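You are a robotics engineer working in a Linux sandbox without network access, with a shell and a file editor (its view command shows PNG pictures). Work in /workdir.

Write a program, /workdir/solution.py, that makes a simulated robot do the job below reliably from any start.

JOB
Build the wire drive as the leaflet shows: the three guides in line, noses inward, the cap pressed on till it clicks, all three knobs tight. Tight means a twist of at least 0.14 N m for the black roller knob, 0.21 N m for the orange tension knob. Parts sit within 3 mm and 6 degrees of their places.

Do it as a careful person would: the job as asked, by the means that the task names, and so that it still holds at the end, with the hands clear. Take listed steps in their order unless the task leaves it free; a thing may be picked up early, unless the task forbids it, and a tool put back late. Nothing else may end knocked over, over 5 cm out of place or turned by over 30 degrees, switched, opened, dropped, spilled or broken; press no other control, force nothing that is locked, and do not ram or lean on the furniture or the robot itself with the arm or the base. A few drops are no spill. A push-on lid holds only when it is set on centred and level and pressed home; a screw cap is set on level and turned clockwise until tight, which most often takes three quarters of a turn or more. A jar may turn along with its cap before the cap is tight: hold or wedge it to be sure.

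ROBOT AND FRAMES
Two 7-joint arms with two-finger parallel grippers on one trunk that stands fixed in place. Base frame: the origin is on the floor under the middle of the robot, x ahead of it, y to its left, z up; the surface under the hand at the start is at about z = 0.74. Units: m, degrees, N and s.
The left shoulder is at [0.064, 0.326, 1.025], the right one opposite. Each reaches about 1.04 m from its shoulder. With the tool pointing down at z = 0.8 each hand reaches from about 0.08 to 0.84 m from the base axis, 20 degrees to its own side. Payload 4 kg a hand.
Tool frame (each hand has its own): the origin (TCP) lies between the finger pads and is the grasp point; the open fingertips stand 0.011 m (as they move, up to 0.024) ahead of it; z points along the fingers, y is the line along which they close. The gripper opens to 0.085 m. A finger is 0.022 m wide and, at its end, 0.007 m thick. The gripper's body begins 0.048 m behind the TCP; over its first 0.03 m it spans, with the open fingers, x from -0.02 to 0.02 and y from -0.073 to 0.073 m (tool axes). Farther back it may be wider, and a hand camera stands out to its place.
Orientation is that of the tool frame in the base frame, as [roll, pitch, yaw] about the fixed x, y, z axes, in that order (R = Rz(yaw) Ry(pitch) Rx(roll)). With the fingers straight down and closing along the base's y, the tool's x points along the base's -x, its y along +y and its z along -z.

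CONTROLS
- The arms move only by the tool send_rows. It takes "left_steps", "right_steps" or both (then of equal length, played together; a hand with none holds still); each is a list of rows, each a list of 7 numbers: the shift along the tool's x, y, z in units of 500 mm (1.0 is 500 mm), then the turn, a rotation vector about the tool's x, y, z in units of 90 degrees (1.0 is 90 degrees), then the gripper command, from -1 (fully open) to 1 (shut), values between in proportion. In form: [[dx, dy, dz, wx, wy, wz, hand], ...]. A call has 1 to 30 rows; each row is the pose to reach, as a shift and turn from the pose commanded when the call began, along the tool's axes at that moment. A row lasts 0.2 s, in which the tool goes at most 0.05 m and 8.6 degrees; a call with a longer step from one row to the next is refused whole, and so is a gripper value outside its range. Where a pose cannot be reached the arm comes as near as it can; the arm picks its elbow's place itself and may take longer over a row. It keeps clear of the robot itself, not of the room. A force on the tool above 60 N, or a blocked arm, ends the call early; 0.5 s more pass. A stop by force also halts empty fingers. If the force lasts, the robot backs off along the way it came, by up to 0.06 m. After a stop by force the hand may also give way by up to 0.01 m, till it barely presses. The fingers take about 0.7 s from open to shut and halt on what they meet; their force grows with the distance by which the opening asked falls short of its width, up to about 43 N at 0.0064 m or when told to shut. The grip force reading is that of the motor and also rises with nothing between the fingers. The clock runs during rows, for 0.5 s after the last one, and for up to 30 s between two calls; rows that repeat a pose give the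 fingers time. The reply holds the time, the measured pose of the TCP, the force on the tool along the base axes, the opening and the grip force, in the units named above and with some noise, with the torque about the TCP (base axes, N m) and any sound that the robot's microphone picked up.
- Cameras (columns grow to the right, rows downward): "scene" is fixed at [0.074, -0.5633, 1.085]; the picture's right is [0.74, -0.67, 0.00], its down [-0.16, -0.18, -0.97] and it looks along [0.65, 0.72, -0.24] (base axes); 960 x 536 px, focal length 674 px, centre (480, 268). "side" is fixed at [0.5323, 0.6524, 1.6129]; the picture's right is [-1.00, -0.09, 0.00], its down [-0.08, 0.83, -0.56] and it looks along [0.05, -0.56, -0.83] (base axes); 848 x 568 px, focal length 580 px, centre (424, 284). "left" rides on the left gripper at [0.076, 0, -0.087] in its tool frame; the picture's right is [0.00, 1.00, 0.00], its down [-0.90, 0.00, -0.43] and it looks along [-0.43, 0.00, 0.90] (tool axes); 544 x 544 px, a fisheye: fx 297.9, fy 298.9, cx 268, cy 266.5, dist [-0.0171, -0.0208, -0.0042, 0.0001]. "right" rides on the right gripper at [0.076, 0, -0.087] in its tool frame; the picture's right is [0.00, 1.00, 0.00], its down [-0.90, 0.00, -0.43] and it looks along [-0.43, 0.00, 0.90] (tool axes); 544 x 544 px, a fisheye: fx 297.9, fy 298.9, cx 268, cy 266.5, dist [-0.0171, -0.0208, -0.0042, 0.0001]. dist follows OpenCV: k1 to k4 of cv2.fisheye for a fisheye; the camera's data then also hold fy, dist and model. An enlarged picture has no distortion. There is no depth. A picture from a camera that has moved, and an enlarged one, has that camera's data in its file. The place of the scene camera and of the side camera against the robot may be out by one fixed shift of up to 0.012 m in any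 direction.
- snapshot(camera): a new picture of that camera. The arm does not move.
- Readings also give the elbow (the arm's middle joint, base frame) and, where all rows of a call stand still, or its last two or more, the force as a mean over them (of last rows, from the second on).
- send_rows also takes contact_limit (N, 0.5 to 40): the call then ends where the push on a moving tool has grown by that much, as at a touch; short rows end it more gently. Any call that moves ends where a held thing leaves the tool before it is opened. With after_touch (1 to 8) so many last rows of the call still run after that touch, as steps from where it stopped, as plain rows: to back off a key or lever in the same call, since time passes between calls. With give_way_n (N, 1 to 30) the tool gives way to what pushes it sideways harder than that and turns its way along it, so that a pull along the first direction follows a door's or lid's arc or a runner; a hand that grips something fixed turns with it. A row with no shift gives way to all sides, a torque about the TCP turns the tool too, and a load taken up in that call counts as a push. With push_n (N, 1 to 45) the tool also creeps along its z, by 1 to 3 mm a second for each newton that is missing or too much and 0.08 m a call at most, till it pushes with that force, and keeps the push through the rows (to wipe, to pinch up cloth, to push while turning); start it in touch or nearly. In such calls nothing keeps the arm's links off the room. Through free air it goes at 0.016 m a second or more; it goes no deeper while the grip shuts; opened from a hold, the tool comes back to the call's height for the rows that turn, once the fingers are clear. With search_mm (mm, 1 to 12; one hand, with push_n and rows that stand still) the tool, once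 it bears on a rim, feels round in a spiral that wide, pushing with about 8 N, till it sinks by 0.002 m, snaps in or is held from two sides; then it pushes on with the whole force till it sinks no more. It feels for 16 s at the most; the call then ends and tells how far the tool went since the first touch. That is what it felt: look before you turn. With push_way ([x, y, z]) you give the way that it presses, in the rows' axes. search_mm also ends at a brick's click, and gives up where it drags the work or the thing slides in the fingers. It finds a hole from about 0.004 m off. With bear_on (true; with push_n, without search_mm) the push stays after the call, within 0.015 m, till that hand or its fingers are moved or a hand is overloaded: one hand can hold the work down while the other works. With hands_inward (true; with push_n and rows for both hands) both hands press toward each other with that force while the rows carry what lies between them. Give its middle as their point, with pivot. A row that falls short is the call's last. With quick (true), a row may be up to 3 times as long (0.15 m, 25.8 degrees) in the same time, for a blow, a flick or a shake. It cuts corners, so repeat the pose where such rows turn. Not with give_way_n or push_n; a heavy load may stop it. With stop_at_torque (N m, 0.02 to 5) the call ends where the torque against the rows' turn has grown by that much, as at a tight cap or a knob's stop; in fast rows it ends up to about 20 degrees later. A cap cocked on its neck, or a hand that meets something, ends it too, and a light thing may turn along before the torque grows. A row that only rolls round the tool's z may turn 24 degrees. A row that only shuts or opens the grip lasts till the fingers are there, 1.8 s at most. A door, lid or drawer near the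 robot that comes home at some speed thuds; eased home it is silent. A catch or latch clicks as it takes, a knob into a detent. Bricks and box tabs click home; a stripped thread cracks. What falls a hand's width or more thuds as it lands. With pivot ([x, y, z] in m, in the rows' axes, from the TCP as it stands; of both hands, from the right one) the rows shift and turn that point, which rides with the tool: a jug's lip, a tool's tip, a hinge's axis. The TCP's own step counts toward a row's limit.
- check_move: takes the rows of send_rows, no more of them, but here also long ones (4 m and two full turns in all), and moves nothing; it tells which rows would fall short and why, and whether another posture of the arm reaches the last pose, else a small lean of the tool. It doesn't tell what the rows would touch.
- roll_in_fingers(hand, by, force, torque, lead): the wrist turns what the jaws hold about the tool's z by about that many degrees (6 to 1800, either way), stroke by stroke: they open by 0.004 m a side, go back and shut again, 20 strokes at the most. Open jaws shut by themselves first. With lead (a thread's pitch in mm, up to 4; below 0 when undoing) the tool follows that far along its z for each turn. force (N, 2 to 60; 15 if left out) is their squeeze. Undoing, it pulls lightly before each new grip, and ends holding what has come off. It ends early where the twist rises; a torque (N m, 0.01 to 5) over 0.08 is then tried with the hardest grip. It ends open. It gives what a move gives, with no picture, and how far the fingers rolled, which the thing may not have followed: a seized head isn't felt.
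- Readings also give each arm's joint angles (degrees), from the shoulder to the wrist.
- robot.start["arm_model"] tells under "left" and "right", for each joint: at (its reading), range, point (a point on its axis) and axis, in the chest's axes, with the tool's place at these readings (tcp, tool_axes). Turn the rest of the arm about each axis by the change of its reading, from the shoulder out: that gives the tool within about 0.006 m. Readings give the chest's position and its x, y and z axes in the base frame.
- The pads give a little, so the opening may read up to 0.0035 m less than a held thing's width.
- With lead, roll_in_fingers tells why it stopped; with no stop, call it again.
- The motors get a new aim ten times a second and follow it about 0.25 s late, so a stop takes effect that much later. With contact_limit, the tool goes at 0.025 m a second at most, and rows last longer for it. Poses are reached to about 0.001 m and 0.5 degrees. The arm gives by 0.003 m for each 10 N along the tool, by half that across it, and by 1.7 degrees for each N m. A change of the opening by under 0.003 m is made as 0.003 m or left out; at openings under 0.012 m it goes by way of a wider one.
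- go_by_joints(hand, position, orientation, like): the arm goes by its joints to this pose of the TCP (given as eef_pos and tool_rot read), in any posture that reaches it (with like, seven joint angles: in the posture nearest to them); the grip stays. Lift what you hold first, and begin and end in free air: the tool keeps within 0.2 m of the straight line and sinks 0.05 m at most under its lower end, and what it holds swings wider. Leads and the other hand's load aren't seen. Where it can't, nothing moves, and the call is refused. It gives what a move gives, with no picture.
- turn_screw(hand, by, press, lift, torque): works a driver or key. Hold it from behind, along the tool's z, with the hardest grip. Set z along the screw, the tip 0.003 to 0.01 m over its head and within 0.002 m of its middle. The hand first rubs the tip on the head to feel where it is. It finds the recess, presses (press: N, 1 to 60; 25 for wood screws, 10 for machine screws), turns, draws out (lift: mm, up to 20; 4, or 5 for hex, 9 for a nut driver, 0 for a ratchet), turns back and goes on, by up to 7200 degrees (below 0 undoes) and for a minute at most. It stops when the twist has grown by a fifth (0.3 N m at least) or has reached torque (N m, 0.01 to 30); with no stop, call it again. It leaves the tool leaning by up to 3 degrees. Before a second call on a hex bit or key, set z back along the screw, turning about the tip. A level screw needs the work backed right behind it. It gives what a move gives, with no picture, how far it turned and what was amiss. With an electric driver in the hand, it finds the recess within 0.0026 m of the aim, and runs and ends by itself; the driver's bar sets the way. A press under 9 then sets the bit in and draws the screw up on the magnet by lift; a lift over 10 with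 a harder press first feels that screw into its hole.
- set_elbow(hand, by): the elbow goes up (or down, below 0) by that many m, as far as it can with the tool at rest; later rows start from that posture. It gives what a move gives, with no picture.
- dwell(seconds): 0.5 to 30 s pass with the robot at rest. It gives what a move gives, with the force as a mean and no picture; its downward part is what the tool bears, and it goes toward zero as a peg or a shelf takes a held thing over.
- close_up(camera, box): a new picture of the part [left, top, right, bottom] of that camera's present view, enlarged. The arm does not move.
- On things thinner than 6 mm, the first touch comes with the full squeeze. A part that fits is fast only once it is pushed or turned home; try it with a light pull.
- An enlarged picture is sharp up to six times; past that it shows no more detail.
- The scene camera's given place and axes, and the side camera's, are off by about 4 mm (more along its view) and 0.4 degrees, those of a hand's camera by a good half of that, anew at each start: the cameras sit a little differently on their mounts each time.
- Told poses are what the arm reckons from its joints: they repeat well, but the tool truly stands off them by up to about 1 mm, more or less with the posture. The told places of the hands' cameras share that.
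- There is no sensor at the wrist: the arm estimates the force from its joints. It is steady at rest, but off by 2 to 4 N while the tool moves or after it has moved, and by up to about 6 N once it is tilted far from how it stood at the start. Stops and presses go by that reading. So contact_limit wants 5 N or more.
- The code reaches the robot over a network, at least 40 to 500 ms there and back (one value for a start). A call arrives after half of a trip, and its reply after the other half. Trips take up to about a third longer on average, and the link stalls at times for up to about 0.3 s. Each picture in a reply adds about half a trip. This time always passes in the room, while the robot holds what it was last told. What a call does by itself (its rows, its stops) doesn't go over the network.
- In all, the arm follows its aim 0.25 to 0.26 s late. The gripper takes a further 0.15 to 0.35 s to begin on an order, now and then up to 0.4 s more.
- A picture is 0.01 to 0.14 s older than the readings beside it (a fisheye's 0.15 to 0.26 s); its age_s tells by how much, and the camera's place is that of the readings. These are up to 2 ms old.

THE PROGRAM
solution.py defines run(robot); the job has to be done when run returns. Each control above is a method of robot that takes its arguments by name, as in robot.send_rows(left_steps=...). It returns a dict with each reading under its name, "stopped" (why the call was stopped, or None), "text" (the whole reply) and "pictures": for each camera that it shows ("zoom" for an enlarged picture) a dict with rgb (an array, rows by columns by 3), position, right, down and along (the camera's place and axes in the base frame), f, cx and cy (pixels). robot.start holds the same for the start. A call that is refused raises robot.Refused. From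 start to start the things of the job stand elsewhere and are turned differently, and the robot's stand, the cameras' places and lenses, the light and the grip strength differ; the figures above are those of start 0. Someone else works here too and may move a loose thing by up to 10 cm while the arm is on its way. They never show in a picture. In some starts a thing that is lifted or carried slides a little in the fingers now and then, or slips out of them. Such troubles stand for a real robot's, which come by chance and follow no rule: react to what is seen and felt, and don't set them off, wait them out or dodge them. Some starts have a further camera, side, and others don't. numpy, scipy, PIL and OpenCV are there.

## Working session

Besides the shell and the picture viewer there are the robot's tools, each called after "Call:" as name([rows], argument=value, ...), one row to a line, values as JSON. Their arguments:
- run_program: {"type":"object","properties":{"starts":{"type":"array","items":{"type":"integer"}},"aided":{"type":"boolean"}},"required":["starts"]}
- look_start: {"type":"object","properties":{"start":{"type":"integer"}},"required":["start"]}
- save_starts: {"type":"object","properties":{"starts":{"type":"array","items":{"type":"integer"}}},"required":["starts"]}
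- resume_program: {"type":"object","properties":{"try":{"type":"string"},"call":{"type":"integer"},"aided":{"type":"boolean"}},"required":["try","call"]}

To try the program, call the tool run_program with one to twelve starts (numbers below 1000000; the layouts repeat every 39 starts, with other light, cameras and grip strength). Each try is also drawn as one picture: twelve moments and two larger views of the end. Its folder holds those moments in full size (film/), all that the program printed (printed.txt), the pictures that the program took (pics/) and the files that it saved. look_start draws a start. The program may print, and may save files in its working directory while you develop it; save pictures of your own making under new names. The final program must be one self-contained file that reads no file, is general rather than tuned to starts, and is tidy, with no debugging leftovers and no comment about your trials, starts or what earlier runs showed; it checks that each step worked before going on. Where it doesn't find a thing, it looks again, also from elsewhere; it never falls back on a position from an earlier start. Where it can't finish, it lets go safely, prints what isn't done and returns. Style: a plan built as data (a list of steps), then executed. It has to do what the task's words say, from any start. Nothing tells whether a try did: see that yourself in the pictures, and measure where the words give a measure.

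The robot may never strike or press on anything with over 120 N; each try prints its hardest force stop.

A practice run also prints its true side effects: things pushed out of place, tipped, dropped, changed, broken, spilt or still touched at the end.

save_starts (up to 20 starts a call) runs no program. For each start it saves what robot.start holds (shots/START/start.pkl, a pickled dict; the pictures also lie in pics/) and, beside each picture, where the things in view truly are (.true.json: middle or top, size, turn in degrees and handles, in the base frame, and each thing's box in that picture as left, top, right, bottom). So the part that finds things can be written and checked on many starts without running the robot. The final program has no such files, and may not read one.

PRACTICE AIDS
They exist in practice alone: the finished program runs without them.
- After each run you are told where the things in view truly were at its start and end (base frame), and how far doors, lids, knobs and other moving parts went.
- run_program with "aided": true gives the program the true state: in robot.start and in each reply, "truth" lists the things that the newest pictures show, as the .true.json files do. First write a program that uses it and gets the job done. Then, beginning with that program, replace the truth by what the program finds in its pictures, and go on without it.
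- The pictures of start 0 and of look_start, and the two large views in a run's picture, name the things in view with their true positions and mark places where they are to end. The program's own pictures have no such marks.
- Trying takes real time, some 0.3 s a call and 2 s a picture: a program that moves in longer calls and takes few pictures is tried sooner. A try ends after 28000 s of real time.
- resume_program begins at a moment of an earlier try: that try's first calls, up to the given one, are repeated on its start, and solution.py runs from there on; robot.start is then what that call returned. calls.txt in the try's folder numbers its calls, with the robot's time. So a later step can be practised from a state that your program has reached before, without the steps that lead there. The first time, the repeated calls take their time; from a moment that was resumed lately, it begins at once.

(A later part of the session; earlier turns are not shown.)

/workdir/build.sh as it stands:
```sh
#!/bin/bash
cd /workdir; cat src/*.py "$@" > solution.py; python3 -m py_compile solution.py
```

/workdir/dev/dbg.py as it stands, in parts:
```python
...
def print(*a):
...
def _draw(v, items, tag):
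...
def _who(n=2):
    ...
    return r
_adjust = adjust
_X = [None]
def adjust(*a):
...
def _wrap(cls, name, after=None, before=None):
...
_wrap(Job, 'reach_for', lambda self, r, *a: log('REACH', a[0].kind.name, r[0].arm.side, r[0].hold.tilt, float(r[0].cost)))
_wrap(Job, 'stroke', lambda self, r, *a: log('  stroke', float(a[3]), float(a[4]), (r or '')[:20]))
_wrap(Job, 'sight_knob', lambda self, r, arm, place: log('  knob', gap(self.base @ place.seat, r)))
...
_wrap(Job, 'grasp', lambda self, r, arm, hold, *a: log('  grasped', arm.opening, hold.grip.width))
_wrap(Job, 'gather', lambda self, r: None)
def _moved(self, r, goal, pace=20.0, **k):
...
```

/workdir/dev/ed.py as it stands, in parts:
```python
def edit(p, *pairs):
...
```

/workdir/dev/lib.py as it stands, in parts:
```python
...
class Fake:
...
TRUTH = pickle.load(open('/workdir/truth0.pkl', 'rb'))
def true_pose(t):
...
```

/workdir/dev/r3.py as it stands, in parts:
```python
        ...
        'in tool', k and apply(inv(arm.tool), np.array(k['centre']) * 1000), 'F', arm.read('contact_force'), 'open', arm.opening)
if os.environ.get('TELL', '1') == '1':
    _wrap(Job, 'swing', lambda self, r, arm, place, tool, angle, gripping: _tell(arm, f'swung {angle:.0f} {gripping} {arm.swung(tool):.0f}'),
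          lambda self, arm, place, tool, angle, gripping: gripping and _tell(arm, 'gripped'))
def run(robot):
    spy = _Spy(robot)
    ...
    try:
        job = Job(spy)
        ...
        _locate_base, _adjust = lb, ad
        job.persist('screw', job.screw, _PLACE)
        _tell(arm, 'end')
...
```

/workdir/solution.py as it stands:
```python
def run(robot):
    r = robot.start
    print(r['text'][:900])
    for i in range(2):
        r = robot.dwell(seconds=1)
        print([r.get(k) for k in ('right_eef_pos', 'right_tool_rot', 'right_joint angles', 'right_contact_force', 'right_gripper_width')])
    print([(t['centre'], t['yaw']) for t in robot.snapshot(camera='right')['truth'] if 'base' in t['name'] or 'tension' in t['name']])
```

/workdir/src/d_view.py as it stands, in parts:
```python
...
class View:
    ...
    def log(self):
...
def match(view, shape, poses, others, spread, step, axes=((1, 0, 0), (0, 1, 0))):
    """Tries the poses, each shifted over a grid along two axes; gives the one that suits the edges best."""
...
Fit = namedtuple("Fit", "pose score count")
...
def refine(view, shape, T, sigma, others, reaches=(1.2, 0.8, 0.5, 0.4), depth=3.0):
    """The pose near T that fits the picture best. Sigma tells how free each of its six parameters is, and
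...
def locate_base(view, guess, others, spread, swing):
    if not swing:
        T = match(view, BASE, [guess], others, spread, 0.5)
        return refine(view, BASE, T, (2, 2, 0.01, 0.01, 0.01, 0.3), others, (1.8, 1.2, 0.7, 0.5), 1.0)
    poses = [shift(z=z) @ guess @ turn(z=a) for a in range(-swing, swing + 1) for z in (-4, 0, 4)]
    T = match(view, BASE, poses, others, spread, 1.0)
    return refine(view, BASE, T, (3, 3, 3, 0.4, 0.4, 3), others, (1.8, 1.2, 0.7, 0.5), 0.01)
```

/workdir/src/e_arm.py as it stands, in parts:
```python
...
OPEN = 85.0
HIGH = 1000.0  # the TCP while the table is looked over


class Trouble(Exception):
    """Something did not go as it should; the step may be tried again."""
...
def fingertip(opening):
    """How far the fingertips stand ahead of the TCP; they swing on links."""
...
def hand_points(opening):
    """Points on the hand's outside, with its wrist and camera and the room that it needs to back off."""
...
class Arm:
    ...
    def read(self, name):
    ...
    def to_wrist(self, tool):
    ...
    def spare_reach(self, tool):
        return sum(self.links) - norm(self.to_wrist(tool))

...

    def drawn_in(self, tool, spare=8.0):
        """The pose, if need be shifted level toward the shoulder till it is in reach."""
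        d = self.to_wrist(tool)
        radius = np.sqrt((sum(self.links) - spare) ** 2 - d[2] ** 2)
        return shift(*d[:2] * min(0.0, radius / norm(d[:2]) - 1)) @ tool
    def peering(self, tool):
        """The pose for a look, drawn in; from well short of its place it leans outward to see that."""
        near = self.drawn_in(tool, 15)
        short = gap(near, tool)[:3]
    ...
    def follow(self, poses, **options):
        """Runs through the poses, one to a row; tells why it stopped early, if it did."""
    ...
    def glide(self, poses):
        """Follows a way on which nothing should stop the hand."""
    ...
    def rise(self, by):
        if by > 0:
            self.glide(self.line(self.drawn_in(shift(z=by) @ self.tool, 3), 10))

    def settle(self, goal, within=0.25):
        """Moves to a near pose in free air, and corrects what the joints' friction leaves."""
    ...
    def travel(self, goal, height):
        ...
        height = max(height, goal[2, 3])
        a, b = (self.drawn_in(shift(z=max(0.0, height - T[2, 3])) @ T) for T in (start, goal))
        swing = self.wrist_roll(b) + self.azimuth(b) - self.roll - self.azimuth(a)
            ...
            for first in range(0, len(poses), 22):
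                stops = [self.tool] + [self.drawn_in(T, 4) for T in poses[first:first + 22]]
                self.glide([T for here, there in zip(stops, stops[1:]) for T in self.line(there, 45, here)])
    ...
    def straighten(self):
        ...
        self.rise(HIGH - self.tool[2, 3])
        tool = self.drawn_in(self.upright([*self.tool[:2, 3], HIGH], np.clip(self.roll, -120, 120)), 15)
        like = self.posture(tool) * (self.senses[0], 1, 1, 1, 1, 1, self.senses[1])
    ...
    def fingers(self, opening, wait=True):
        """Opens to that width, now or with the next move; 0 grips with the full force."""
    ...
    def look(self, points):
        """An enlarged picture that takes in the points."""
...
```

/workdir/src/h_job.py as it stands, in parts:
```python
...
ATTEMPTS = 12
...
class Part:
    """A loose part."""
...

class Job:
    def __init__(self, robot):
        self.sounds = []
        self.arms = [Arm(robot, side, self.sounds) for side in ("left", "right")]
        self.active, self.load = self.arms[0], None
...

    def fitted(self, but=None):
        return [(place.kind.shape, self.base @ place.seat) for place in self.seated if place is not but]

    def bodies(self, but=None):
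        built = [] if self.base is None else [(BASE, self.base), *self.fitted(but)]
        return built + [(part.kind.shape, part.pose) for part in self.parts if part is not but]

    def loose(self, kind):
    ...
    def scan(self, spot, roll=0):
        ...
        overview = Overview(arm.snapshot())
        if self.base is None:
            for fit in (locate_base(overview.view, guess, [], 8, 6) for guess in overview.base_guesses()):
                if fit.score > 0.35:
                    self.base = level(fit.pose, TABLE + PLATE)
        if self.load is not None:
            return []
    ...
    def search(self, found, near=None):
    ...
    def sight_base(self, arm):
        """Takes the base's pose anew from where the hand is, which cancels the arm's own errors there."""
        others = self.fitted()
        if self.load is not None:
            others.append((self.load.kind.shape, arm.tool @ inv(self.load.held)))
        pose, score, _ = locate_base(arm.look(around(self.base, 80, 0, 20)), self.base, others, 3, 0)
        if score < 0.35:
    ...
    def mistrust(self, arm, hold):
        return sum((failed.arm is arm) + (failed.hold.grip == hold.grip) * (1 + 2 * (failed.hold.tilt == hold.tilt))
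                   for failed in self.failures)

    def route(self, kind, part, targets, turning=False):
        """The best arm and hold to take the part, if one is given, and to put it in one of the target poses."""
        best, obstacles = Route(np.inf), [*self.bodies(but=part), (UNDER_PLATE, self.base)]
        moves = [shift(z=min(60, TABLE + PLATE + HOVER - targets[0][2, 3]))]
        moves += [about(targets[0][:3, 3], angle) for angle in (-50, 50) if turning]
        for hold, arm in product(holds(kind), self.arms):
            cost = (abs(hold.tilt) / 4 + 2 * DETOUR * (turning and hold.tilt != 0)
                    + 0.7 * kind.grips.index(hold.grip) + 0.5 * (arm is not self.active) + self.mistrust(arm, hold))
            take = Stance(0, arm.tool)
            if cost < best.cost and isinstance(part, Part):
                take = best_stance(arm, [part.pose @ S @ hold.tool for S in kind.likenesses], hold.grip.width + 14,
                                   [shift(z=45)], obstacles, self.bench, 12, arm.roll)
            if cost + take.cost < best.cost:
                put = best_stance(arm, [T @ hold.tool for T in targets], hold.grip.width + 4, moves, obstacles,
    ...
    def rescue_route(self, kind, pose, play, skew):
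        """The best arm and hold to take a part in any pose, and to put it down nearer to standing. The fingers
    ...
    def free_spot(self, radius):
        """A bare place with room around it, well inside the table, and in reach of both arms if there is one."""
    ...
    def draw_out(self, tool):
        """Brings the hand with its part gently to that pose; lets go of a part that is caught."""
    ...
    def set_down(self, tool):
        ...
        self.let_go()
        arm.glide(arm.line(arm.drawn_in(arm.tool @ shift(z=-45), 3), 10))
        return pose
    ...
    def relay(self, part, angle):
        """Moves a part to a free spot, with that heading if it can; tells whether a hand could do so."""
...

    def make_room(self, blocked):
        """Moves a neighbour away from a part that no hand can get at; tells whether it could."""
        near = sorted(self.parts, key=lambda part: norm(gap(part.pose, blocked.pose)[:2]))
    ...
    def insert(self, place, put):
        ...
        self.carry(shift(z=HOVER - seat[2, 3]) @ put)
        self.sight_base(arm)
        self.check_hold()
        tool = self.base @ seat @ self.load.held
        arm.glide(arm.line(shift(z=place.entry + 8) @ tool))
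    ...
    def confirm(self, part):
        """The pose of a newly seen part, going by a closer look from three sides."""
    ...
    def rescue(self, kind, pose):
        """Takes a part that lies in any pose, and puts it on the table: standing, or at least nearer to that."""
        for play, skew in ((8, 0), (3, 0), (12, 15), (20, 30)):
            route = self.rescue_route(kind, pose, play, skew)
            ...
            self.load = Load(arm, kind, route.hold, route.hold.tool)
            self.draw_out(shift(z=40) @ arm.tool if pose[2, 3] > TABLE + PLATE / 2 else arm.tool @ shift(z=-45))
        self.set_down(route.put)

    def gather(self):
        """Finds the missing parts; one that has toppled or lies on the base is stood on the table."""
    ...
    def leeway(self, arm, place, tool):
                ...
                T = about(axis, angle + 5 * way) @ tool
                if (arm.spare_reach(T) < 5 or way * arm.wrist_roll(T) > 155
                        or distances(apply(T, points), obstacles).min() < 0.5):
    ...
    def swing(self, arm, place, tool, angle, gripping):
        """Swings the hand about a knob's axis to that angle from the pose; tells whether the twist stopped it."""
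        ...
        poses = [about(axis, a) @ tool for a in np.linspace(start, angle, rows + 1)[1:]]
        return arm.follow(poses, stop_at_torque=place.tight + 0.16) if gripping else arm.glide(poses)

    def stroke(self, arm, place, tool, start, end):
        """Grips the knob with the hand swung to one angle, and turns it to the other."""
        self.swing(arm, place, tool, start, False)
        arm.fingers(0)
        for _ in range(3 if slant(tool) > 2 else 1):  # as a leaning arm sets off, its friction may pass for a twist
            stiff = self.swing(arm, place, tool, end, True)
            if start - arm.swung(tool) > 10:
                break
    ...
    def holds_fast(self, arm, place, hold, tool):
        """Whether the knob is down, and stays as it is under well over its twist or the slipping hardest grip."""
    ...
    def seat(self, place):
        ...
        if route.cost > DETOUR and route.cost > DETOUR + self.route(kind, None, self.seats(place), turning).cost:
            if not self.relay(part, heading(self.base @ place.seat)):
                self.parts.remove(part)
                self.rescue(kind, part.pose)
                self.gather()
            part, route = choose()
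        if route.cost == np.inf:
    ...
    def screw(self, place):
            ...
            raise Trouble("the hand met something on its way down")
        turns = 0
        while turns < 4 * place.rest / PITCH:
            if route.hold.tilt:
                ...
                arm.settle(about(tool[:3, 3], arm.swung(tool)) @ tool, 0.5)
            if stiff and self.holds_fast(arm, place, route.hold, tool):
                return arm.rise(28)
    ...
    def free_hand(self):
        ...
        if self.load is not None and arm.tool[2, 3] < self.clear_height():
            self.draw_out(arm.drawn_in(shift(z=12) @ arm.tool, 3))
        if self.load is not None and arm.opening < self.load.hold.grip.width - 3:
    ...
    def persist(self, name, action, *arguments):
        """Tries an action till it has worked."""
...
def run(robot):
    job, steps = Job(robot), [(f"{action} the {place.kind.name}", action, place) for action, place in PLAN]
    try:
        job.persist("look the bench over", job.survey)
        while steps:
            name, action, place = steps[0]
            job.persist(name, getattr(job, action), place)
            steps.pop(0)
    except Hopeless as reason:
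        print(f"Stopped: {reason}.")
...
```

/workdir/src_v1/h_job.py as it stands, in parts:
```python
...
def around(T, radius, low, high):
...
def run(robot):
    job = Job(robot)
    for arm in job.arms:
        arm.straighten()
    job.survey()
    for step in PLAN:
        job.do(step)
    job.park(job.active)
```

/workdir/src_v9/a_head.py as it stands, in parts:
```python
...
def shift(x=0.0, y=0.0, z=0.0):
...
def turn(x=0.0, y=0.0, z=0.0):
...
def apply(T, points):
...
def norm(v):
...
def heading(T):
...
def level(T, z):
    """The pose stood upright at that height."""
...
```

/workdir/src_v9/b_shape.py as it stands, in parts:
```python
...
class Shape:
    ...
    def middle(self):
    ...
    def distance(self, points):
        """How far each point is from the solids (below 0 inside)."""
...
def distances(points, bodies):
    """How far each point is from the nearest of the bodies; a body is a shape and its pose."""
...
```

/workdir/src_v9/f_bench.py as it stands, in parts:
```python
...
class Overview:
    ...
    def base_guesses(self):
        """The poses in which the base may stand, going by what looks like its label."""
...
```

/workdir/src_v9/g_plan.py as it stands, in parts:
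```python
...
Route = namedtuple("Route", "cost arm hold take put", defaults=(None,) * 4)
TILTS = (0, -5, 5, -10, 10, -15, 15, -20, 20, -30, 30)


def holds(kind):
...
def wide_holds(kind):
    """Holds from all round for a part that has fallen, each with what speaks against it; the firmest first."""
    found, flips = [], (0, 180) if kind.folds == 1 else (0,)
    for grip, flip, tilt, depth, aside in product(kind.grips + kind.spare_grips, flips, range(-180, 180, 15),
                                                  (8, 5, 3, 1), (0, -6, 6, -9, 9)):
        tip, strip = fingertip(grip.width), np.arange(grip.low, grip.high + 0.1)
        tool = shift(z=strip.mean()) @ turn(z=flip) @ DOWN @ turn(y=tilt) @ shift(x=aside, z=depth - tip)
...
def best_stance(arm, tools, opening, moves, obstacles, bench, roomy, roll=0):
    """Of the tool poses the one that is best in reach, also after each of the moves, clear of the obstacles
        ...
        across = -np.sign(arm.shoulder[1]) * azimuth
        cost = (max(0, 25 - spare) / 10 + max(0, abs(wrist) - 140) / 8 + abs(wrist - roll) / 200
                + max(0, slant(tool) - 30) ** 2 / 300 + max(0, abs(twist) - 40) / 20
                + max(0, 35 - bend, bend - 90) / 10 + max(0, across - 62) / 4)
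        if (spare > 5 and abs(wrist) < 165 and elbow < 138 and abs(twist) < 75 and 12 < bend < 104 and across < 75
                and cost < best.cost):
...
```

```bash
cd /workdir; cp -r src src_v10; cat > /tmp/e.py <<'EOF'
exec(open('/workdir/dev/ed.py').read())
edit('e_arm.py',
 ('HIGH = 1000.0  # the TCP while the table is looked over\n', 'HIGH = 1000.0  # the TCP while the table is looked over\nCROOK = 5.0  # what the reach lacks of the links\' length, for the elbow does not straighten fully\n'),
 ('return sum(self.links) - norm(self.to_wrist(tool))', 'return sum(self.links) - CROOK - norm(self.to_wrist(tool))'),
 ('def drawn_in(self, tool, spare=8.0):', 'def drawn_in(self, tool, spare=0.0):'),
 ('(sum(self.links) - spare) ** 2', '(sum(self.links) - CROOK - spare) ** 2'),
 ('near = self.drawn_in(tool, 15)', 'near = self.drawn_in(tool, 10)'),
 ('self.drawn_in(shift(z=by) @ self.tool, 3)', 'self.drawn_in(shift(z=by) @ self.tool)'),
 ('self.drawn_in(shift(z=max(0.0, height - T[2, 3])) @ T) for', 'self.drawn_in(shift(z=max(0.0, height - T[2, 3])) @ T, 3) for'),
 ('self.drawn_in(T, 4) for T in', 'self.drawn_in(T) for T in'),
 ('np.clip(self.roll, -120, 120)), 15)', 'np.clip(self.roll, -120, 120)), 10)'),
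)
edit('g_plan.py',
 ('TILTS = (0, -5, 5, -10, 10, -15, 15, -20, 20, -30, 30)\n', 'TILTS = (0, -5, 5, -10, 10, -15, 15, -20, 20, -30, 30)\nFINE_TILTS = [tilt for tilt in np.arange(-25, 26, 2.5) if tilt % 15]\n'),
 ('''    """Holds from all round for a part that has fallen, each with what speaks against it; the firmest first."""
    found, flips = [], (0, 180) if kind.folds == 1 else (0,)
    for grip, flip, tilt, depth, aside in product(kind.grips + kind.spare_grips, flips, range(-180, 180, 15),
                                                  (8, 5, 3, 1), (0, -6, 6, -9, 9)):
''', '''    """Holds from all round for a fallen or hemmed-in part, each with what speaks against it; the firmest first."""
    found, flips = [], (0, 180) if kind.folds == 1 else (0,)
    ways = [*product(kind.grips + kind.spare_grips, range(-180, 180, 15)), *product(kind.grips, FINE_TILTS)]
    for (grip, tilt), flip, depth, aside in product(ways, flips, (8, 5, 3, 1), (0, -6, 6, -9, 9)):
'''),
 ('max(0, 25 - spare) / 10', 'max(0, 20 - spare) / 10'),
 ('(spare > 5 and', '(spare > 0.5 and'),
)
edit('h_job.py',
 ('''    def fitted(self, but=None):
        return [(place.kind.shape, self.base @ place.seat) for place in self.seated if place is not but]

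    def bodies(self, but=None):
        built = [] if self.base is None else [(BASE, self.base), *self.fitted(but)]
''', '''    def bodies(self, but=None):
        seated = [place for place in self.seated if place is not but]
        built = [] if self.base is None else [(BASE, self.base), *fitted(self.base, seated)]
'''),
 ('''

class Job:
''', '''

def fitted(base, places):
    return [(place.kind.shape, base @ place.seat) for place in places]


class Job:
'''),
 ('''        if self.base is None:
            for fit in (locate_base(overview.view, guess, [], 8, 6) for guess in overview.base_guesses()):
                if fit.score > 0.35:
                    self.base = level(fit.pose, TABLE + PLATE)
''', '''        for guess in overview.base_guesses() if self.base is None else ():
            fit = locate_base(overview.view, guess, fitted(guess, self.seated), 8, 6)
            if fit.score > 0.35:
                self.base = level(fit.pose, TABLE + PLATE)
'''),
 ('        others = self.fitted()\n', '        others = fitted(self.base, self.seated)\n'),
 ('''        return sum((failed.arm is arm) + (failed.hold.grip == hold.grip) * (1 + 2 * (failed.hold.tilt == hold.tilt))
                   for failed in self.failures)
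''', '''        return sum((failed.arm is arm)
                   + (failed.hold.grip == hold.grip) * (1 + 2 * (abs(failed.hold.tilt - hold.tilt) < 5))
                   for failed in self.failures)

    def taking(self, arm, hold, part, obstacles):
        """The best stance in which to take a standing part."""
        return best_stance(arm, [part.pose @ S @ hold.tool for S in part.kind.likenesses], hold.grip.width + 14,
                           [shift(z=45)], [*obstacles, (UNDER_PLATE, self.base)], self.bench, 12, arm.roll)

    def hemmed_in(self, part):
        """Whether a part is hard to get at, or will be so by its turn, beside what is then on the plate."""
        before = PLACES[:max(n for n, place in enumerate(PLACES) if place.kind is part.kind)]
        now, later = (min(self.taking(arm, hold, part, [(BASE, self.base), *fitted(self.base, places)]).cost
                          for hold, arm in product(holds(part.kind), self.arms)) for places in ([], before))
        return later == np.inf or later > now + 2
'''),
 ('''                take = best_stance(arm, [part.pose @ S @ hold.tool for S in kind.likenesses], hold.grip.width + 14,
                                   [shift(z=45)], obstacles, self.bench, 12, arm.roll)
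''', '''                take = self.taking(arm, hold, part, self.bodies(but=part))
'''),
 ('arm.drawn_in(arm.tool @ shift(z=-45), 3)', 'arm.drawn_in(arm.tool @ shift(z=-45))'),
 ('arm.drawn_in(shift(z=12) @ arm.tool, 3)', 'arm.drawn_in(shift(z=12) @ arm.tool)'),
 ('''    def make_room(self, blocked):
''', '''    def fetch(self, part, angle):
        """Moves a standing part to a free spot, by whatever hold gets at it."""
        if not self.relay(part, angle):
            self.rescue(part.kind, self.confirm(part))
            self.gather()

    def bring_out(self):
        """While the plate is bare, moves the parts that stand too close to it."""
        for _ in range(ATTEMPTS):
            self.gather()
            near = (part for part in self.parts if norm(gap(self.base, part.pose)[:2]) < 220)
            part = next(filter(self.hemmed_in, near), None)
            if part is None:
                return
            self.fetch(part, heading(self.base))

    def make_room(self, blocked):
'''),
 ('''            if not self.relay(part, heading(self.base @ place.seat)):
                self.parts.remove(part)
                self.rescue(kind, part.pose)
                self.gather()
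''', '''            self.fetch(part, heading(self.base @ place.seat))
'''),
 ('((8, 0), (3, 0), (12, 15), (20, 30))', '((8, 0), (8, 8), (3, 0), (12, 15), (20, 30))'),
 ('''            self.draw_out(shift(z=40) @ arm.tool if pose[2, 3] > TABLE + PLATE / 2 else arm.tool @ shift(z=-45))
''', '''            back, points = arm.tool @ shift(z=-45), apply(inv(route.hold.tool), kind.shape.points)
            here, there = (distances(apply(T, points), [(UNDER_PLATE, self.base)]).min() for T in (arm.tool, back))
            upward = pose[2, 3] > TABLE + PLATE / 2 or there < min(here, 10)
            self.draw_out(shift(z=40) @ arm.tool if upward else back)
'''),
 ('if (arm.spare_reach(T) < 5 or', 'if (arm.spare_reach(T) < 3 or'),
 ('''        return arm.follow(poses, stop_at_torque=place.tight + 0.16) if gripping else arm.glide(poses)
''', '''        if gripping:
            return arm.follow(poses, stop_at_torque=place.tight + 0.16)
        arm.glide(poses)
        return arm.settle(poses[-1], 0.7)
'''),
 ('''        self.swing(arm, place, tool, start, False)
        arm.fingers(0)
''', '''        self.swing(arm, place, tool, start, False)
        arm.fingers(0)
        if abs(arm.opening - place.kind.grips[0].width) > 3.5:
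            raise Trouble("the fingers did not close on it as they should")
'''),
 ('''        turns = 0
        while turns''', '''        turns, in_base = 0, inv(self.base) @ tool
        while turns'''),
 ('''            if stiff and self.holds_fast(''', '''            self.sight_base(arm)
            tool = self.base @ in_base
            if stiff and self.holds_fast('''),
 ('''    job, steps = Job(robot), [(f"{action} the {place.kind.name}", action, place) for action, place in PLAN]
    try:
        job.persist("look the bench over", job.survey)
        while steps:
            name, action, place = steps[0]
            job.persist(name, getattr(job, action), place)
            steps.pop(0)
''', '''    job = Job(robot)
    steps = [("look the bench over", job.survey), ("clear the base's sides", job.bring_out)]
    steps += [(f"{action} the {place.kind.name}", getattr(job, action), place) for action, place in PLAN]
    try:
        while steps:
            job.persist(*steps[0])
            steps.pop(0)
'''),
)
EOF
python3 /tmp/e.py; grep -n "drawn_in\|spare_reach\|spare\b" src/*.py | cut -c1-170; grep -n "fitted" dev/*.py | cut -c1-120; grep -h "grasped\|gripped" runs/03[34]_*/log.txt | head -0; grep -n "def distances" -A8 src/b_shape.py
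```

```text
src/e_arm.py:107:    def spare_reach(self, tool):
src/e_arm.py:141:    def drawn_in(self, tool, spare=0.0):
src/e_arm.py:144:        radius = np.sqrt((sum(self.links) - CROOK - spare) ** 2 - d[2] ** 2)
src/e_arm.py:149:        near = self.drawn_in(tool, 10)
src/e_arm.py:182:            self.glide(self.line(self.drawn_in(shift(z=by) @ self.tool), 10))
src/e_arm.py:204:        a, b = (self.drawn_in(shift(z=max(0.0, height - T[2, 3])) @ T, 3) for T in (start, goal))
src/e_arm.py:212:                stops = [self.tool] + [self.drawn_in(T) for T in poses[first:first + 22]]
src/e_arm.py:222:        tool = self.drawn_in(self.upright([*self.tool[:2, 3], HIGH], np.clip(self.roll, -120, 120)), 10)
src/g_plan.py:50:        spare = min(arm.spare_reach(move @ tool) for move in [np.eye(4), *moves])
src/g_plan.py:53:        cost = (max(0, 20 - spare) / 10 + max(0, abs(wrist) - 140) / 8 + abs(wrist - roll) / 200
src/g_plan.py:56:        if (spare > 0.5 and abs(wrist) < 165 and elbow < 138 and abs(twist) < 75 and 12 < bend < 104 and across < 75
src/h_job.py:372:        arm.glide(arm.line(arm.drawn_in(arm.tool @ shift(z=-45)), 10))
src/h_job.py:579:                if (arm.spare_reach(T) < 3 or way * arm.wrist_roll(T) > 155
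src/h_job.py:703:            self.draw_out(arm.drawn_in(shift(z=12) @ arm.tool))
dev/r3.py:32:        _locate_base = lambda view, guess, others, *a: lb(view, guess, job.fitted(), *a)
dev/r3.py:33:        _adjust = lambda sights, *a: ad([(v, s, job.fitted()) for v, s, _ in sights], *a)
dev/s5.py:5:    T = fitted_to(views, kind.plain, T, others, (1.6, 1.2, 1))
140:def distances(points, bodies):
141-    """How far each point is from the nearest of the bodies; a body is a shape and its pose."""
142-    return np.min([np.full(len(points), np.inf)] + [shape.distance(apply(inv(T), points)) for shape, T in bodies], 0)
143-
144-
```

```bash
cd /workdir; sed -i 's/job.fitted()/fitted(job.base, job.seated)/' dev/r3.py; cat > dev/t7.py <<'EOF'
exec(open('/workdir/dev/lib.py').read())
PASSES=eval(re.search(r'for play, skew in (.*):', open('/workdir/src/h_job.py').read()).group(1))
def setup(n):
    job = Job(Fake(n)); job.bench.room += 100
    job.bench.vacant[:] = (GRID[...,0]>380)&(GRID[...,0]<800)&(abs(GRID[...,1]-100)<400)
    return job
def fetch(job, part):
    spot=job.free_spot(part.kind.radius)
    r=job.route(part.kind,part,[spot@turn(z=a) for a in range(0,360,15)])
    if r.cost<np.inf: return 'relay', round(r.cost,1), r.hold.tilt
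    job.parts.remove(part)
    try:
        for play,skew in PASSES:
            r=job.rescue_route(part.kind,part.pose,play,skew)
            if r.arm:
                hand=apply(r.take,hand_points(r.hold.grip.width+play))
                return 'rescue',play,skew,round(r.cost,1),r.hold.tilt,r.hold.grip,'room',round(distances(hand,job.bodies()).min(),1),'spare',round(r.arm.spare_reach(r.take),1), 'tipz', round(apply(r.take,(0,0,fingertip(r.hold.grip.width)))[2]-740,1)
        return 'NONE'
    finally: job.parts.append(part)
if sys.argv[1]=='real':
    for n in map(int,sys.argv[2:]):
        job=setup(n); t0=time.time()
        job.base = true_pose(TRUTH[n][0])
        job.parts = [Part(next(k for k in KINDS if k.name == t['name']), true_pose(t)) for t in TRUTH[n][1:] if any(k.name == t['name'] for k in KINDS)]
        hem=[p for p in job.parts if norm(gap(job.base,p.pose)[:2])<220 and job.hemmed_in(p)]
        print(n,round(time.time()-t0),'s',[(p.kind.name,p.pose[:2,3].round(),fetch(job,p)) for p in hem],round(time.time()-t0),flush=True)
else:
    rng=np.random.default_rng(int(sys.argv[1])); job=setup(20); count=0
    while count<int(sys.argv[2]):
        job.base=shift(rng.uniform(620,730),rng.uniform(-170,190),818)@turn(z=rng.uniform(-180,180))
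        kind=KINDS[rng.integers(len(KINDS))]
        c=np.r_[job.base[:2,3]+rng.uniform(-180,180,2),745]
        d=UNDER_PLATE.distance(apply(inv(job.base),c[None]))[0]-kind.radius
        r=min(norm(a.shoulder[:2]-c[:2]) for a in job.arms)
        rb=min(norm(a.shoulder[:2]-job.base[:2,3]) for a in job.arms)
        if not(20<d<50) or r<735 or r>830 or rb>700: continue
        count+=1
        pose=shift(c[0],c[1],740)@turn(z=rng.uniform(-180,180))@shift(*-kind.shape.middle[:2])
        job.parts=[Part(kind,pose)]; t0=time.time()
        if job.hemmed_in(job.parts[0]): print(kind.name[-14:].ljust(14),'gap',round(d),'r',round(r),fetch(job,job.parts[0]),round(time.time()-t0),'s',flush=True)
EOF
(OMP_NUM_THREADS=1 timeout 550 python3 dev/t7.py real 20 23 13 0 1 2 3 4 5 6 7 8 9 10 11 12 14 15 16 17 18 19 21 22 24 25 26 27 28 29 > /tmp/o1 2>&1 &  OMP_NUM_THREADS=1 timeout 550 python3 dev/t7.py 2 45 > /tmp/o2 2>&1; wait); cat /tmp/o1 /tmp/o2 | sed 's/np.float64//g' | cut -c1-260
```

```text
20 8 s [('black roller knob', array([806., 105.]), ('rescue', 8, 0, (3.3), (12.5), Grip(heading=22.5, width=25.5, low=12, high=23, x=0.0, y=0.0, axial=False), 'room', (3.6), 'spare', (13.5), 'tipz', (15.9)))] 15
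23 5 s [] 5
13 4 s [('geared pressure roller', array([ 788., -160.]), ('relay', (5.1), 5))] 4
0 6 s [] 6
1 14 s [] 14
2 7 s [] 7
3 8 s [] 8
4 5 s [] 5
5 11 s [] 11
6 2 s [] 2
7 6 s [] 6
8 6 s [] 6
9 7 s [] 7
10 7 s [] 7
11 5 s [] 5
12 8 s [] 8
14 12 s [] 12
15 9 s [] 9
16 3 s [] 3
17 4 s [] 4
18 5 s [] 5
19 8 s [] 8
21 3 s [] 3
22 8 s [] 8
24 8 s [] 8
25 14 s [] 14
26 4 s [] 4
27 4 s [] 4
28 6 s [] 6
29 5 s [] 5
s outlet guide gap 26 r 753 ('rescue', 8, 0, (1.5), -30, Grip(heading=90, width=18, low=14, high=32, x=0.0, y=0.0, axial=False), 'room', (3.6), 'spare', (50.2), 'tipz', (22.1)) 5 s
e tension knob gap 34 r 822 ('relay', (9.5), 20) 0 s
e tension knob gap 36 r 801 ('relay', (12.4), 20) 0 s
ressure roller gap 26 r 804 ('relay', (8.4), 20) 1 s
ed feed roller gap 26 r 816 ('rescue', 8, 0, (5.9), (20.0), Grip(heading=0, width=38, low=2.5, high=11, x=0.0, y=0.0, axial=False), 'room', (5.7), 'spare', (14.3), 'tipz', (6.8)) 8 s
e centre guide gap 47 r 781 ('rescue', 8, 0, (0.6), 15, Grip(heading=135, width=14, low=20.5, high=29, x=0.0, y=0.0, axial=False), 'room', (5.7), 'spare', (31.0), 'tipz', (16.8)) 9 s
s outlet guide gap 34 r 806 ('rescue', 8, 0, (11.8), (17.5), Grip(heading=0, width=14, low=22.5, high=32, x=0.0, y=0.0, axial=False), 'room', (0.5), 'spare', (7.3), 'tipz', (26.8)) 1 s
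ue inlet guide gap 47 r 802 ('rescue', 8, 0, (3.1), 30, Grip(heading=90, width=18, low=14, high=32, x=0.0, y=0.0, axial=False), 'room', (4.2), 'spare', (25.2), 'tipz', (24.9)) 5 s
e tension knob gap 23 r 791 ('rescue', 8, 8, (3.1), (22.5), Grip(heading=18, width=28.5, low=18, high=34, x=0.0, y=0.0, axial=False), 'room', (3.1), 'spare', (18.7), 'tipz', (23.7)) 18 s
e tension knob gap 34 r 819 ('relay', (9.8), 20) 0 s
```

```bash
cd /workdir; (OMP_NUM_THREADS=1 nice timeout 1500 python3 dev/t7.py 1 90 > /tmp/o2 2>&1; echo end >> /tmp/o2) > /dev/null 2>&1 &
cd /workdir; python3 - <<'EOF'
s=open('dev/r3.py').read()
s=s.replace("        job.persist('screw'", "        job.base = job.base @ shift(6, 5) @ turn(z=3)\n        job.persist('screw'")
s=s.replace("if os.environ.get('TELL', '1') == '1':\n    _wrap(Job, 'swing'", "if False:\n    _wrap(Job, 'swing'")
open('dev/r3.py','w').write(s)
EOF
./build.sh dev/dbg.py dev/r3.py
```

```text
(no output)
```

Call:
resume_program(try="037_start27", call=666, aided=true)

```text
start 27: the program ran to its end; ended at 1591 s after 186 calls; force stops 0; side effects: none; picture: runs/045_start27/film.png
truly, at the start (base frame, m): wire drive base middle [0.674, -0.038, 0.798], turned -109.0 degrees; brass pinion middle [0.832, 0.37, 0.745], turned -59.0 degrees; white centre guide middle [0.59, 0.298, 0.755], turned -81.0 degrees; black drive gear middle [0.658, 0.359, 0.751], turned 160.0 degrees; grooved feed roller middle [0.516, 0.339, 0.746], turned -108.0 degrees; geared pressure roller middle [0.469, -0.201, 0.751], turned -50.0 degrees; black drive gear middle [0.426, 0.239, 0.751], turned 114.0 degrees; grooved feed roller middle [0.581, 0.432, 0.746], turned -20.0 degrees; geared pressure roller middle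 [0.464, -0.061, 0.751], turned -71.0 degrees; blue inlet guide middle [0.572, 0.227, 0.756], turned 23.0 degrees; brass outlet guide middle [0.615, 0.152, 0.756], turned 74.0 degrees; red pressure bridge middle [0.469, 0.13, 0.75], turned -116.0 degrees; yellow shaft cap middle [0.686, 0.231, 0.748], turned 163.0 degrees; black roller knob middle [0.671, 0.275, 0.751], turned 78.0 degrees; black roller knob middle [0.511, 0.47, 0.751], turned 74.0 degrees; orange tension knob middle [0.769, -0.201, 0.757], turned -71.0 degrees
truly, at the end (base frame, m): wire drive base middle [0.674, -0.037, 0.798], turned -109.0 degrees; brass pinion middle [0.638, -0.025, 0.823], turned -7.0 degrees; white centre guide middle [0.672, -0.037, 0.833], turned -108.0 degrees; black drive gear middle [0.663, -0.002, 0.829], turned 107.0 degrees; grooved feed roller middle [0.644, -0.059, 0.834], turned -177.0 degrees; geared pressure roller middle [0.681, -0.071, 0.829], turned -64.0 degrees; black drive gear middle [0.643, -0.059, 0.829], turned 53.0 degrees; grooved feed roller middle [0.663, -0.002, 0.834], turned -30.0 degrees; geared pressure roller middle [0.7, -0.014, 0.829], turned -37.0 degrees; blue inlet guide middle [0.692, 0.022, 0.834], turned -109.0 degrees; brass outlet guide middle [0.652, -0.096, 0.834], turned 71.0 degrees; red pressure bridge middle [0.706, -0.048, 0.851], turned -109.0 degrees; yellow shaft cap middle [0.638, -0.025, 0.837], turned 144.0 degrees; black roller knob middle [0.643, -0.058, 0.852], turned -154.0 degrees; black roller knob middle [0.663, -0.002, 0.852], turned 29.0 degrees; orange tension knob middle [0.721, -0.053, 0.866], turned -102.0 degrees
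```

```bash
cd /workdir; d=$(ls -d runs/*start27 | tail -1); echo $d; cat $d/log.txt | sed 's/array//g' | cut -c1-200 | grep -v "^.*call send_rows\|leeway" | head -120
```

```text
runs/045_start27
[7 1219s]    T start base (([674., -37.]), -109.0) knob (([721., -53., 873.]), -152.0, 0) in tool [ -2.1  -13.78  78.73] F [-2.   1.3 -1.3] open 85.1
[10 1222s]   base calibrate 0.83 [ 0.17 -0.33  0.94  0.15  0.38  0.13] 
[15 1229s]   base calibrate 0.87 [-0.95 -0.23  0.62 -0.07  0.06  0.15] 
[18 1232s]   base calibrate 0.84 [-0.8  -0.23  0.37 -0.18  0.01  0.17] 
[22 1238s]   base calibrate 0.83 [-0.94 -1.59  0.19  0.2  -0.27  0.22] 
[22 1238s] CAL right [-0.66  0.62  0.4   0.04  0.21 -0.03]
[27 1245s]   base sight_base 0.36 [ 0.87  3.89 -0.   -0.    0.   -0.06] v0027_base
[27 1245s] REACH orange tension knob right 5 15.38
[29 1248s]   move {'contact_limit': 8} [-0.14  0.4   0.04 -0.11  0.3  -0.1 ] [-0.9 -2.2  0.8] 
[34 1262s]   stroke 40.0 -70.0 
[35 1262s]   base sight_base 0.41 [-2.34  2.01 -0.   -0.    0.   -0.48] v0035_base
[43 1279s]   stroke 45.0 -75.0 
[44 1279s]   base sight_base 0.63 [-0.73  0.98 -0.   -0.    0.   -1.06] v0044_base
[50 1296s]   stroke 50.0 -75.0 
[51 1296s]   base sight_base 0.82 [-0.4   0.49  0.   -0.    0.   -1.32] v0051_base
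[56 1312s]   stroke 50.0 -75.0 
[57 1312s]   base sight_base 0.84 [-0.32  0.01  0.   -0.    0.   -0.08] v0057_base
[65 1330s]   stroke 50.0 -75.0 
[66 1330s]   base sight_base 0.84 [ 0.23  0.02  0.   -0.    0.   -0.01] v0066_base
[72 1348s]   stroke 50.0 -75.0 
[73 1348s]   base sight_base 0.84 [-0.06  0.23  0.   -0.    0.   -0.  ] v0073_base
[78 1363s]   stroke 50.0 -75.0 
[79 1363s]   base sight_base 0.84 [ 0.21 -0.3   0.   -0.    0.    0.01] v0079_base
[84 1379s]   stroke 50.0 -75.0 
[85 1379s]   base sight_base 0.84 [-0.19  0.06  0.   -0.    0.   -0.01] v0085_base
[93 1396s]   stroke 50.0 -75.0 
[94 1396s]   base sight_base 0.84 [ 0.2   0.07  0.   -0.    0.    0.01] v0094_base
[101 1413s]   stroke 50.0 -75.0 
[102 1413s]   base sight_base 0.83 [-0.17 -0.21  0.   -0.    0.   -0.03] v0102_base
[108 1429s]   stroke 50.0 -75.0 
[109 1429s]   base sight_base 0.84 [ 0.15  0.19  0.   -0.    0.    0.02] v0109_base
[115 1450s]   stroke 50.0 -75.0 
[116 1450s]   base sight_base 0.84 [-0.07 -0.17  0.   -0.    0.   -0.01] v0116_base
[123 1467s]   stroke 50.0 -75.0 
[124 1467s]   base sight_base 0.84 [-0.19  0.28  0.   -0.    0.    0.01] v0124_base
[131 1486s]   stroke 50.0 -75.0 
[132 1486s]   base sight_base 0.84 [ 0.06 -0.01  0.   -0.    0.    0.01] v0132_base
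[137 1501s]   stroke 50.0 -75.0 
[138 1501s]   base sight_base 0.84 [-0.01 -0.17  0.   -0.    0.   -0.01] v0138_base
[145 1519s]   stroke 50.0 -75.0 
[146 1519s]   base sight_base 0.85 [ 0.22 -0.2   0.   -0.    0.   -0.  ] v0146_base
[147 1519s]   sight_knob orange tension knob 0.75 108 [ -0.46   0.6    0.    -0.    -0.   -12.47] depth -0.24 v0147_sight_knob
[147 1519s]   knob [ -0.37   0.53   0.19  -0.    -0.   -12.54]
[152 1533s]   stroke -12.54 -39.54 
[153 1533s]   sight_knob orange tension knob 0.78 108 [-0.85  0.55  0.   -0.    0.   -2.73] depth -0.47 v0153_sight_knob
[153 1533s]   knob [-0.61  0.52  0.42 -0.    0.   -2.64]
[153 1533s]   holds_fast False
[160 1551s]   stroke 50.0 -75.0 
[161 1551s]   base sight_base 0.84 [ 0.07 -0.01 -0.   -0.    0.   -0.  ] v0161_base
[162 1551s]   sight_knob orange tension knob 0.79 108 [-0.3   0.47  0.   -0.   -0.   16.55] depth 0.18 v0162_sight_knob
[162 1551s]   knob [-0.37  0.52 -0.15 -0.   -0.   16.6 ]
[167 1565s]   stroke -19.4 -46.4 
[168 1565s]   sight_knob orange tension knob 0.79 108 [ -0.42   0.39  -0.    -0.     0.   -10.28] depth 0.31 v0168_sight_knob
[168 1565s]   knob [ -0.56   0.42  -0.25  -0.     0.   -10.27]
[168 1565s]   holds_fast False
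[176 1577s]   stroke 50.0 -75.0 stopped in row 6 (ri
[177 1577s]   base sight_base 0.82 [-0.54 -0.    0.    0.    0.    0.01] v0177_base
[178 1577s]   sight_knob orange tension knob 0.87 109 [ 0.2  -0.14  0.   -0.   -0.    8.52] depth -0.27 v0178_sight_knob
[178 1577s]   knob [ 0.26 -0.02  0.23 -0.   -0.    8.45]
[183 1589s]   stroke 44.45 17.45 stopped in row 19 (r
[184 1589s]   sight_knob orange tension knob 0.88 108 [ 0.35  0.04 -0.    0.   -0.    6.91] depth 0.17 v0184_sight_knob
[184 1589s]   knob [ 0.32 -0.03 -0.13 -0.   -0.    6.99]
[184 1589s]   holds_fast True
[186 1591s]    T end base (([674., -37.]), -109.0) knob (([721., -53., 866.]), -102.0, 0) in tool [-3.49  0.91 55.21] F [ 1.3  1.  -0.7] open 36.4
```

```bash
cd /workdir; grep -ah "base sight_base" runs/03[34]_*/log.txt | awk '{print $5}' | sort -n | awk '{a[NR]=$1} END {print NR; for(i=1;i<=25;i++) printf "%s ", a[i]; print ""; print a[int(NR*0.05)], a[int(NR*0.25)], a[int(NR/2)]}'; grep -a "base sight_base" runs/03[34]_*/log.txt | sed 's/\[ /[/' | awk '$5<0.6' | head -20; cat /tmp/o2 | sed 's/np.float64//g' | cut -c1-230
```

```text
483
0.45 0.47 0.49 0.5 0.51 0.52 0.53 0.53 0.54 0.57 0.58 0.59 0.59 0.59 0.6 0.61 0.61 0.62 0.62 0.62 0.62 0.63 0.63 0.63 0.63 
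0.63 0.72 0.76
runs/033_start234/log.txt:[406 702s]   base sight_base 0.49 [-0.55 -0.25 -0.    0.    0.    0.07] v0406_base
runs/033_start234/log.txt:[563 1058s]   base sight_base 0.59 [0.28 -0.08  0.    0.   -0.    0.06] v0563_base
runs/033_start312/log.txt:[440 869s]   base sight_base 0.59 [-0.43 -0.01  0.   -0.    0.    0.1 ] v0440_base
runs/033_start315/log.txt:[369 557s]   base sight_base 0.45 [-0.26  0.02  0.    0.    0.   -0.11] v0369_base
runs/033_start318/log.txt:[384 590s]   base sight_base 0.57 [0.14 -0.08  0.    0.   -0.    0.06] v0384_base
runs/033_start321/log.txt:[440 939s]   base sight_base 0.53 [0.17 -0.15  0.   -0.   -0.   -0.07] v0440_base
runs/033_start328/log.txt:[591 1170s]   base sight_base 0.47 [-0.52 -0.84  0.   -0.   -0.   -0.38] v0591_base
runs/033_start331/log.txt:[384 581s]   base sight_base 0.5 [-0.08  0.13  0.   -0.    0.   -0.07] v0384_base
runs/033_start331/log.txt:[440 812s]   base sight_base 0.59 [-0.24 -0.07  0.    0.    0.   -0.21] v0440_base
runs/034_start313/log.txt:[357 505s]   base sight_base 0.51 [-0.18 -0.2  -0.    0.    0.   -0.12] v0357_base
runs/034_start316/log.txt:[639 1168s]   base sight_base 0.53 [0.23 -0.84  0.    0.   -0.   -0.31] v0639_base
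runs/034_start323/log.txt:[398 766s]   base sight_base 0.54 [-0.33  0.3   0.   -0.   -0.   -0.07] v0398_base
runs/034_start325/log.txt:[500 800s]   base sight_base 0.58 [-0.01 -0.55  0.    0.   -0.   -0.14] v0500_base
runs/034_start331/log.txt:[329 478s]   base sight_base 0.52 [0.67 -0.43 -0.    0.    0.   -0.16] v0329_base
brass pinion   gap 36 r 771 ('rescue', 8, 0, (7.0), (10.0), Grip(heading=0, width=27, low=2.5, high=10, x=0.0, y=0.0, axial=False), 'room', (2.8), 'spare', (6.1), 'tipz', (4.1)) 6 s
e tension knob gap 36 r 765 ('relay', (10.3), 10) 1 s
e tension knob gap 34 r 740 ('relay', (3.9), 5) 1 s
s outlet guide gap 26 r 753 ('rescue', 12, 15, (4.4), (10.0), Grip(heading=90, width=18, low=14, high=32, x=0.0, y=0.0, axial=False), 'room', (3.5), 'spare', (18.1), 'tipz', (16.7)) 12 s
ue inlet guide gap 40 r 811 ('rescue', 12, 15, (6.8), (17.5), Grip(heading=90, width=18, low=14, high=32, x=0.0, y=0.0, axial=False), 'room', (2.4), 'spare', (8.4), 'tipz', (18.1)) 11 s
e tension knob gap 25 r 780 ('rescue', 8, 0, (4.4), 15, Grip(heading=18, width=28.5, low=18, high=34, x=0.0, y=0.0, axial=False), 'room', (3.3), 'spare', (8.4), 'tipz', (26.6)) 8 s
ue inlet guide gap 26 r 752 ('rescue', 8, 0, (8.1), (10.0), Grip(heading=0, width=14, low=22.5, high=32, x=0.0, y=0.0, axial=False), 'room', (1.6), 'spare', (14.3), 'tipz', (25.6)) 3 s
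s outlet guide gap 32 r 763 ('rescue', 8, 0, (8.0), (-17.5), Grip(heading=0, width=14, low=22.5, high=32, x=0.0, y=0.0, axial=False), 'room', (1.8), 'spare', (8.4), 'tipz', (26.8)) 3 s
ue inlet guide gap 21 r 767 ('rescue', 8, 0, (9.8), (-12.5), Grip(heading=0, width=14, low=22.5, high=32, x=0.0, y=0.0, axial=False), 'room', (2.0), 'spare', (12.4), 'tipz', (27.3)) 4 s
e centre guide gap 23 r 766 ('rescue', 8, 0, (4.0), 15, Grip(heading=165, width=14, low=20.5, high=29, x=0.0, y=0.0, axial=False), 'room', (4.0), 'spare', (38.3), 'tipz', (23.2)) 15 s
ck roller knob gap 34 r 814 ('rescue', 8, 0, (4.2), (20.0), Grip(heading=22.5, width=25.5, low=12, high=23, x=0.0, y=0.0, axial=False), 'room', (3.9), 'spare', (15.9), 'tipz', (13.1)) 6 s
ue inlet guide gap 39 r 763 ('rescue', 12, 15, (7.7), (10.0), Grip(heading=90, width=18, low=14, high=32, x=0.0, y=0.0, axial=False), 'room', (2.0), 'spare', (15.3), 'tipz', (23.6)) 10 s
s outlet guide gap 27 r 807 ('rescue', 12, 15, (7.1), (20.0), Grip(heading=90, width=18, low=14, high=32, x=0.0, y=0.0, axial=False), 'room', (2.1), 'spare', (11.6), 'tipz', (18.6)) 9 s
ue inlet guide gap 37 r 767 ('rescue', 8, 0, (9.7), (12.5), Grip(heading=0, width=14, low=22.5, high=32, x=0.0, y=0.0, axial=False), 'room', (2.4), 'spare', (14.3), 'tipz', (28.0)) 3 s
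ue inlet guide gap 37 r 763 ('rescue', 8, 0, (8.1), (-12.5), Grip(heading=90, width=18, low=14, high=32, x=0.0, y=0.0, axial=False), 'room', (1.5), 'spare', (6.9), 'tipz', (24.0)) 3 s
ressure bridge gap 22 r 793 ('rescue', 8, 0, (6.1), (25.0), Grip(heading=90, width=10.5, low=10.5, high=19, x=0.0, y=0.0, axial=False), 'room', (2.6), 'spare', (14.8), 'tipz', (14.3)) 6 s
brass pinion   gap 31 r 812 NONE 31 s
ed feed roller gap 43 r 776 ('relay', (6.5), 15) 1 s
e centre guide gap 32 r 780 ('rescue', 8, 0, (1.0), 15, Grip(heading=165, width=14, low=20.5, high=29, x=0.0, y=0.0, axial=False), 'room', (4.4), 'spare', (29.1), 'tipz', (19.7)) 2 s
ck roller knob gap 27 r 745 ('rescue', 8, 0, (2.5), (7.5), Grip(heading=22.5, width=25.5, low=12, high=23, x=0.0, y=0.0, axial=False), 'room', (3.2), 'spare', (17.4), 'tipz', (10.4)) 5 s
e tension knob gap 43 r 818 ('relay', (7.4), 20) 0 s
ed feed roller gap 22 r 768 ('relay', (9.7), 10) 1 s
end
```

```bash
cd /workdir; cat > /tmp/e.py <<'EOF'
exec(open('/workdir/dev/ed.py').read())
edit('d_view.py',
 ('''    if not swing:
        T = match(view, BASE, [guess], others, spread, 0.5)
        return refine(view, BASE, T, (2, 2, 0.01, 0.01, 0.01, 0.3), others, (1.8, 1.2, 0.7, 0.5), 1.0)
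''', '''    """Finds the base, with its height and tilt, within the spread and the swing of a guess."""
'''),
 ('''(3, 3, 3, 0.4, 0.4, 3), others, (1.8, 1.2, 0.7, 0.5), 0.01)
''', '''(3, 3, 3, 0.4, 0.4, 3), others, (1.8, 1.2, 0.7, 0.5), 0.01)


def relocate_base(view, known, others):
    """Finds the base close to where it was, or else a little way off, as after a shove."""
    best = Fit(known, 0.0, 0)
    for spread, step, swing in ((3, 0.5, 0), (14, 1.0, 6)):
        if best.score < 0.6:
            T = match(view, BASE, [known @ turn(z=a) for a in range(-swing, swing + 1)], others, spread, step)
            fit = refine(view, BASE, T, (2, 2, 0.01, 0.01, 0.01, 0.3 + swing / 4), others, (1.8, 1.2, 0.7, 0.5), 1.0)
            best = fit if fit.score > best.score + 0.05 else best
    return best
'''))
edit('h_job.py', ('locate_base(arm.look(around(self.base, 80, 0, 20)), self.base, others, 3, 0)', 'relocate_base(arm.look(around(self.base, 80, 0, 20)), self.base, others)'))
s=open('/workdir/dev/dbg.py').read()
s=s.replace("_adjust = adjust\n", """_relocate_base = relocate_base
def relocate_base(view, guess, others):
    r = _relocate_base(view, guess, others)
    log('  base', _who(), float(r[1]), gap(guess, r[0]), _draw(view, [(BASE, r[0], others)], 'base') if r[1] < 0.6 else '')
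    return r
_adjust = adjust
""",1)
s=s.replace("_wrap(Job, 'gather', lambda self, r: None)", "_wrap(Job, 'fetch', before=lambda self, part, a: log('FETCH', part.kind.name, part.pose[:2, 3]))")
s=s.replace("log('  stroke', float(a[3]), float(a[4]), (r or '')[:20])", "log('  stroke', float(a[3]), float(a[4]), (r or '')[:20], a[0].read('joint angles')[3])")
open('/workdir/dev/dbg.py','w').write(s)
EOF
python3 /tmp/e.py; ./build.sh dev/dbg.py; cat dev/judge.py
```

```text
"""Prints the notable log lines of a run."""
import sys,glob,re
for d in sorted(glob.glob(f'/workdir/runs/{sys.argv[1]}_start*'), key=lambda d:int(d.split('start')[1])):
    L=open(d+'/log.txt').read().split('\n')
    print('==',d.split('_')[-1], L[-2][:60])
    for l in L:
        if re.search(sys.argv[2] if len(sys.argv)>2 else 'PRINT|LOST|RESCUE',l) and 'is built' not in l: print('  ',l[:170])
```

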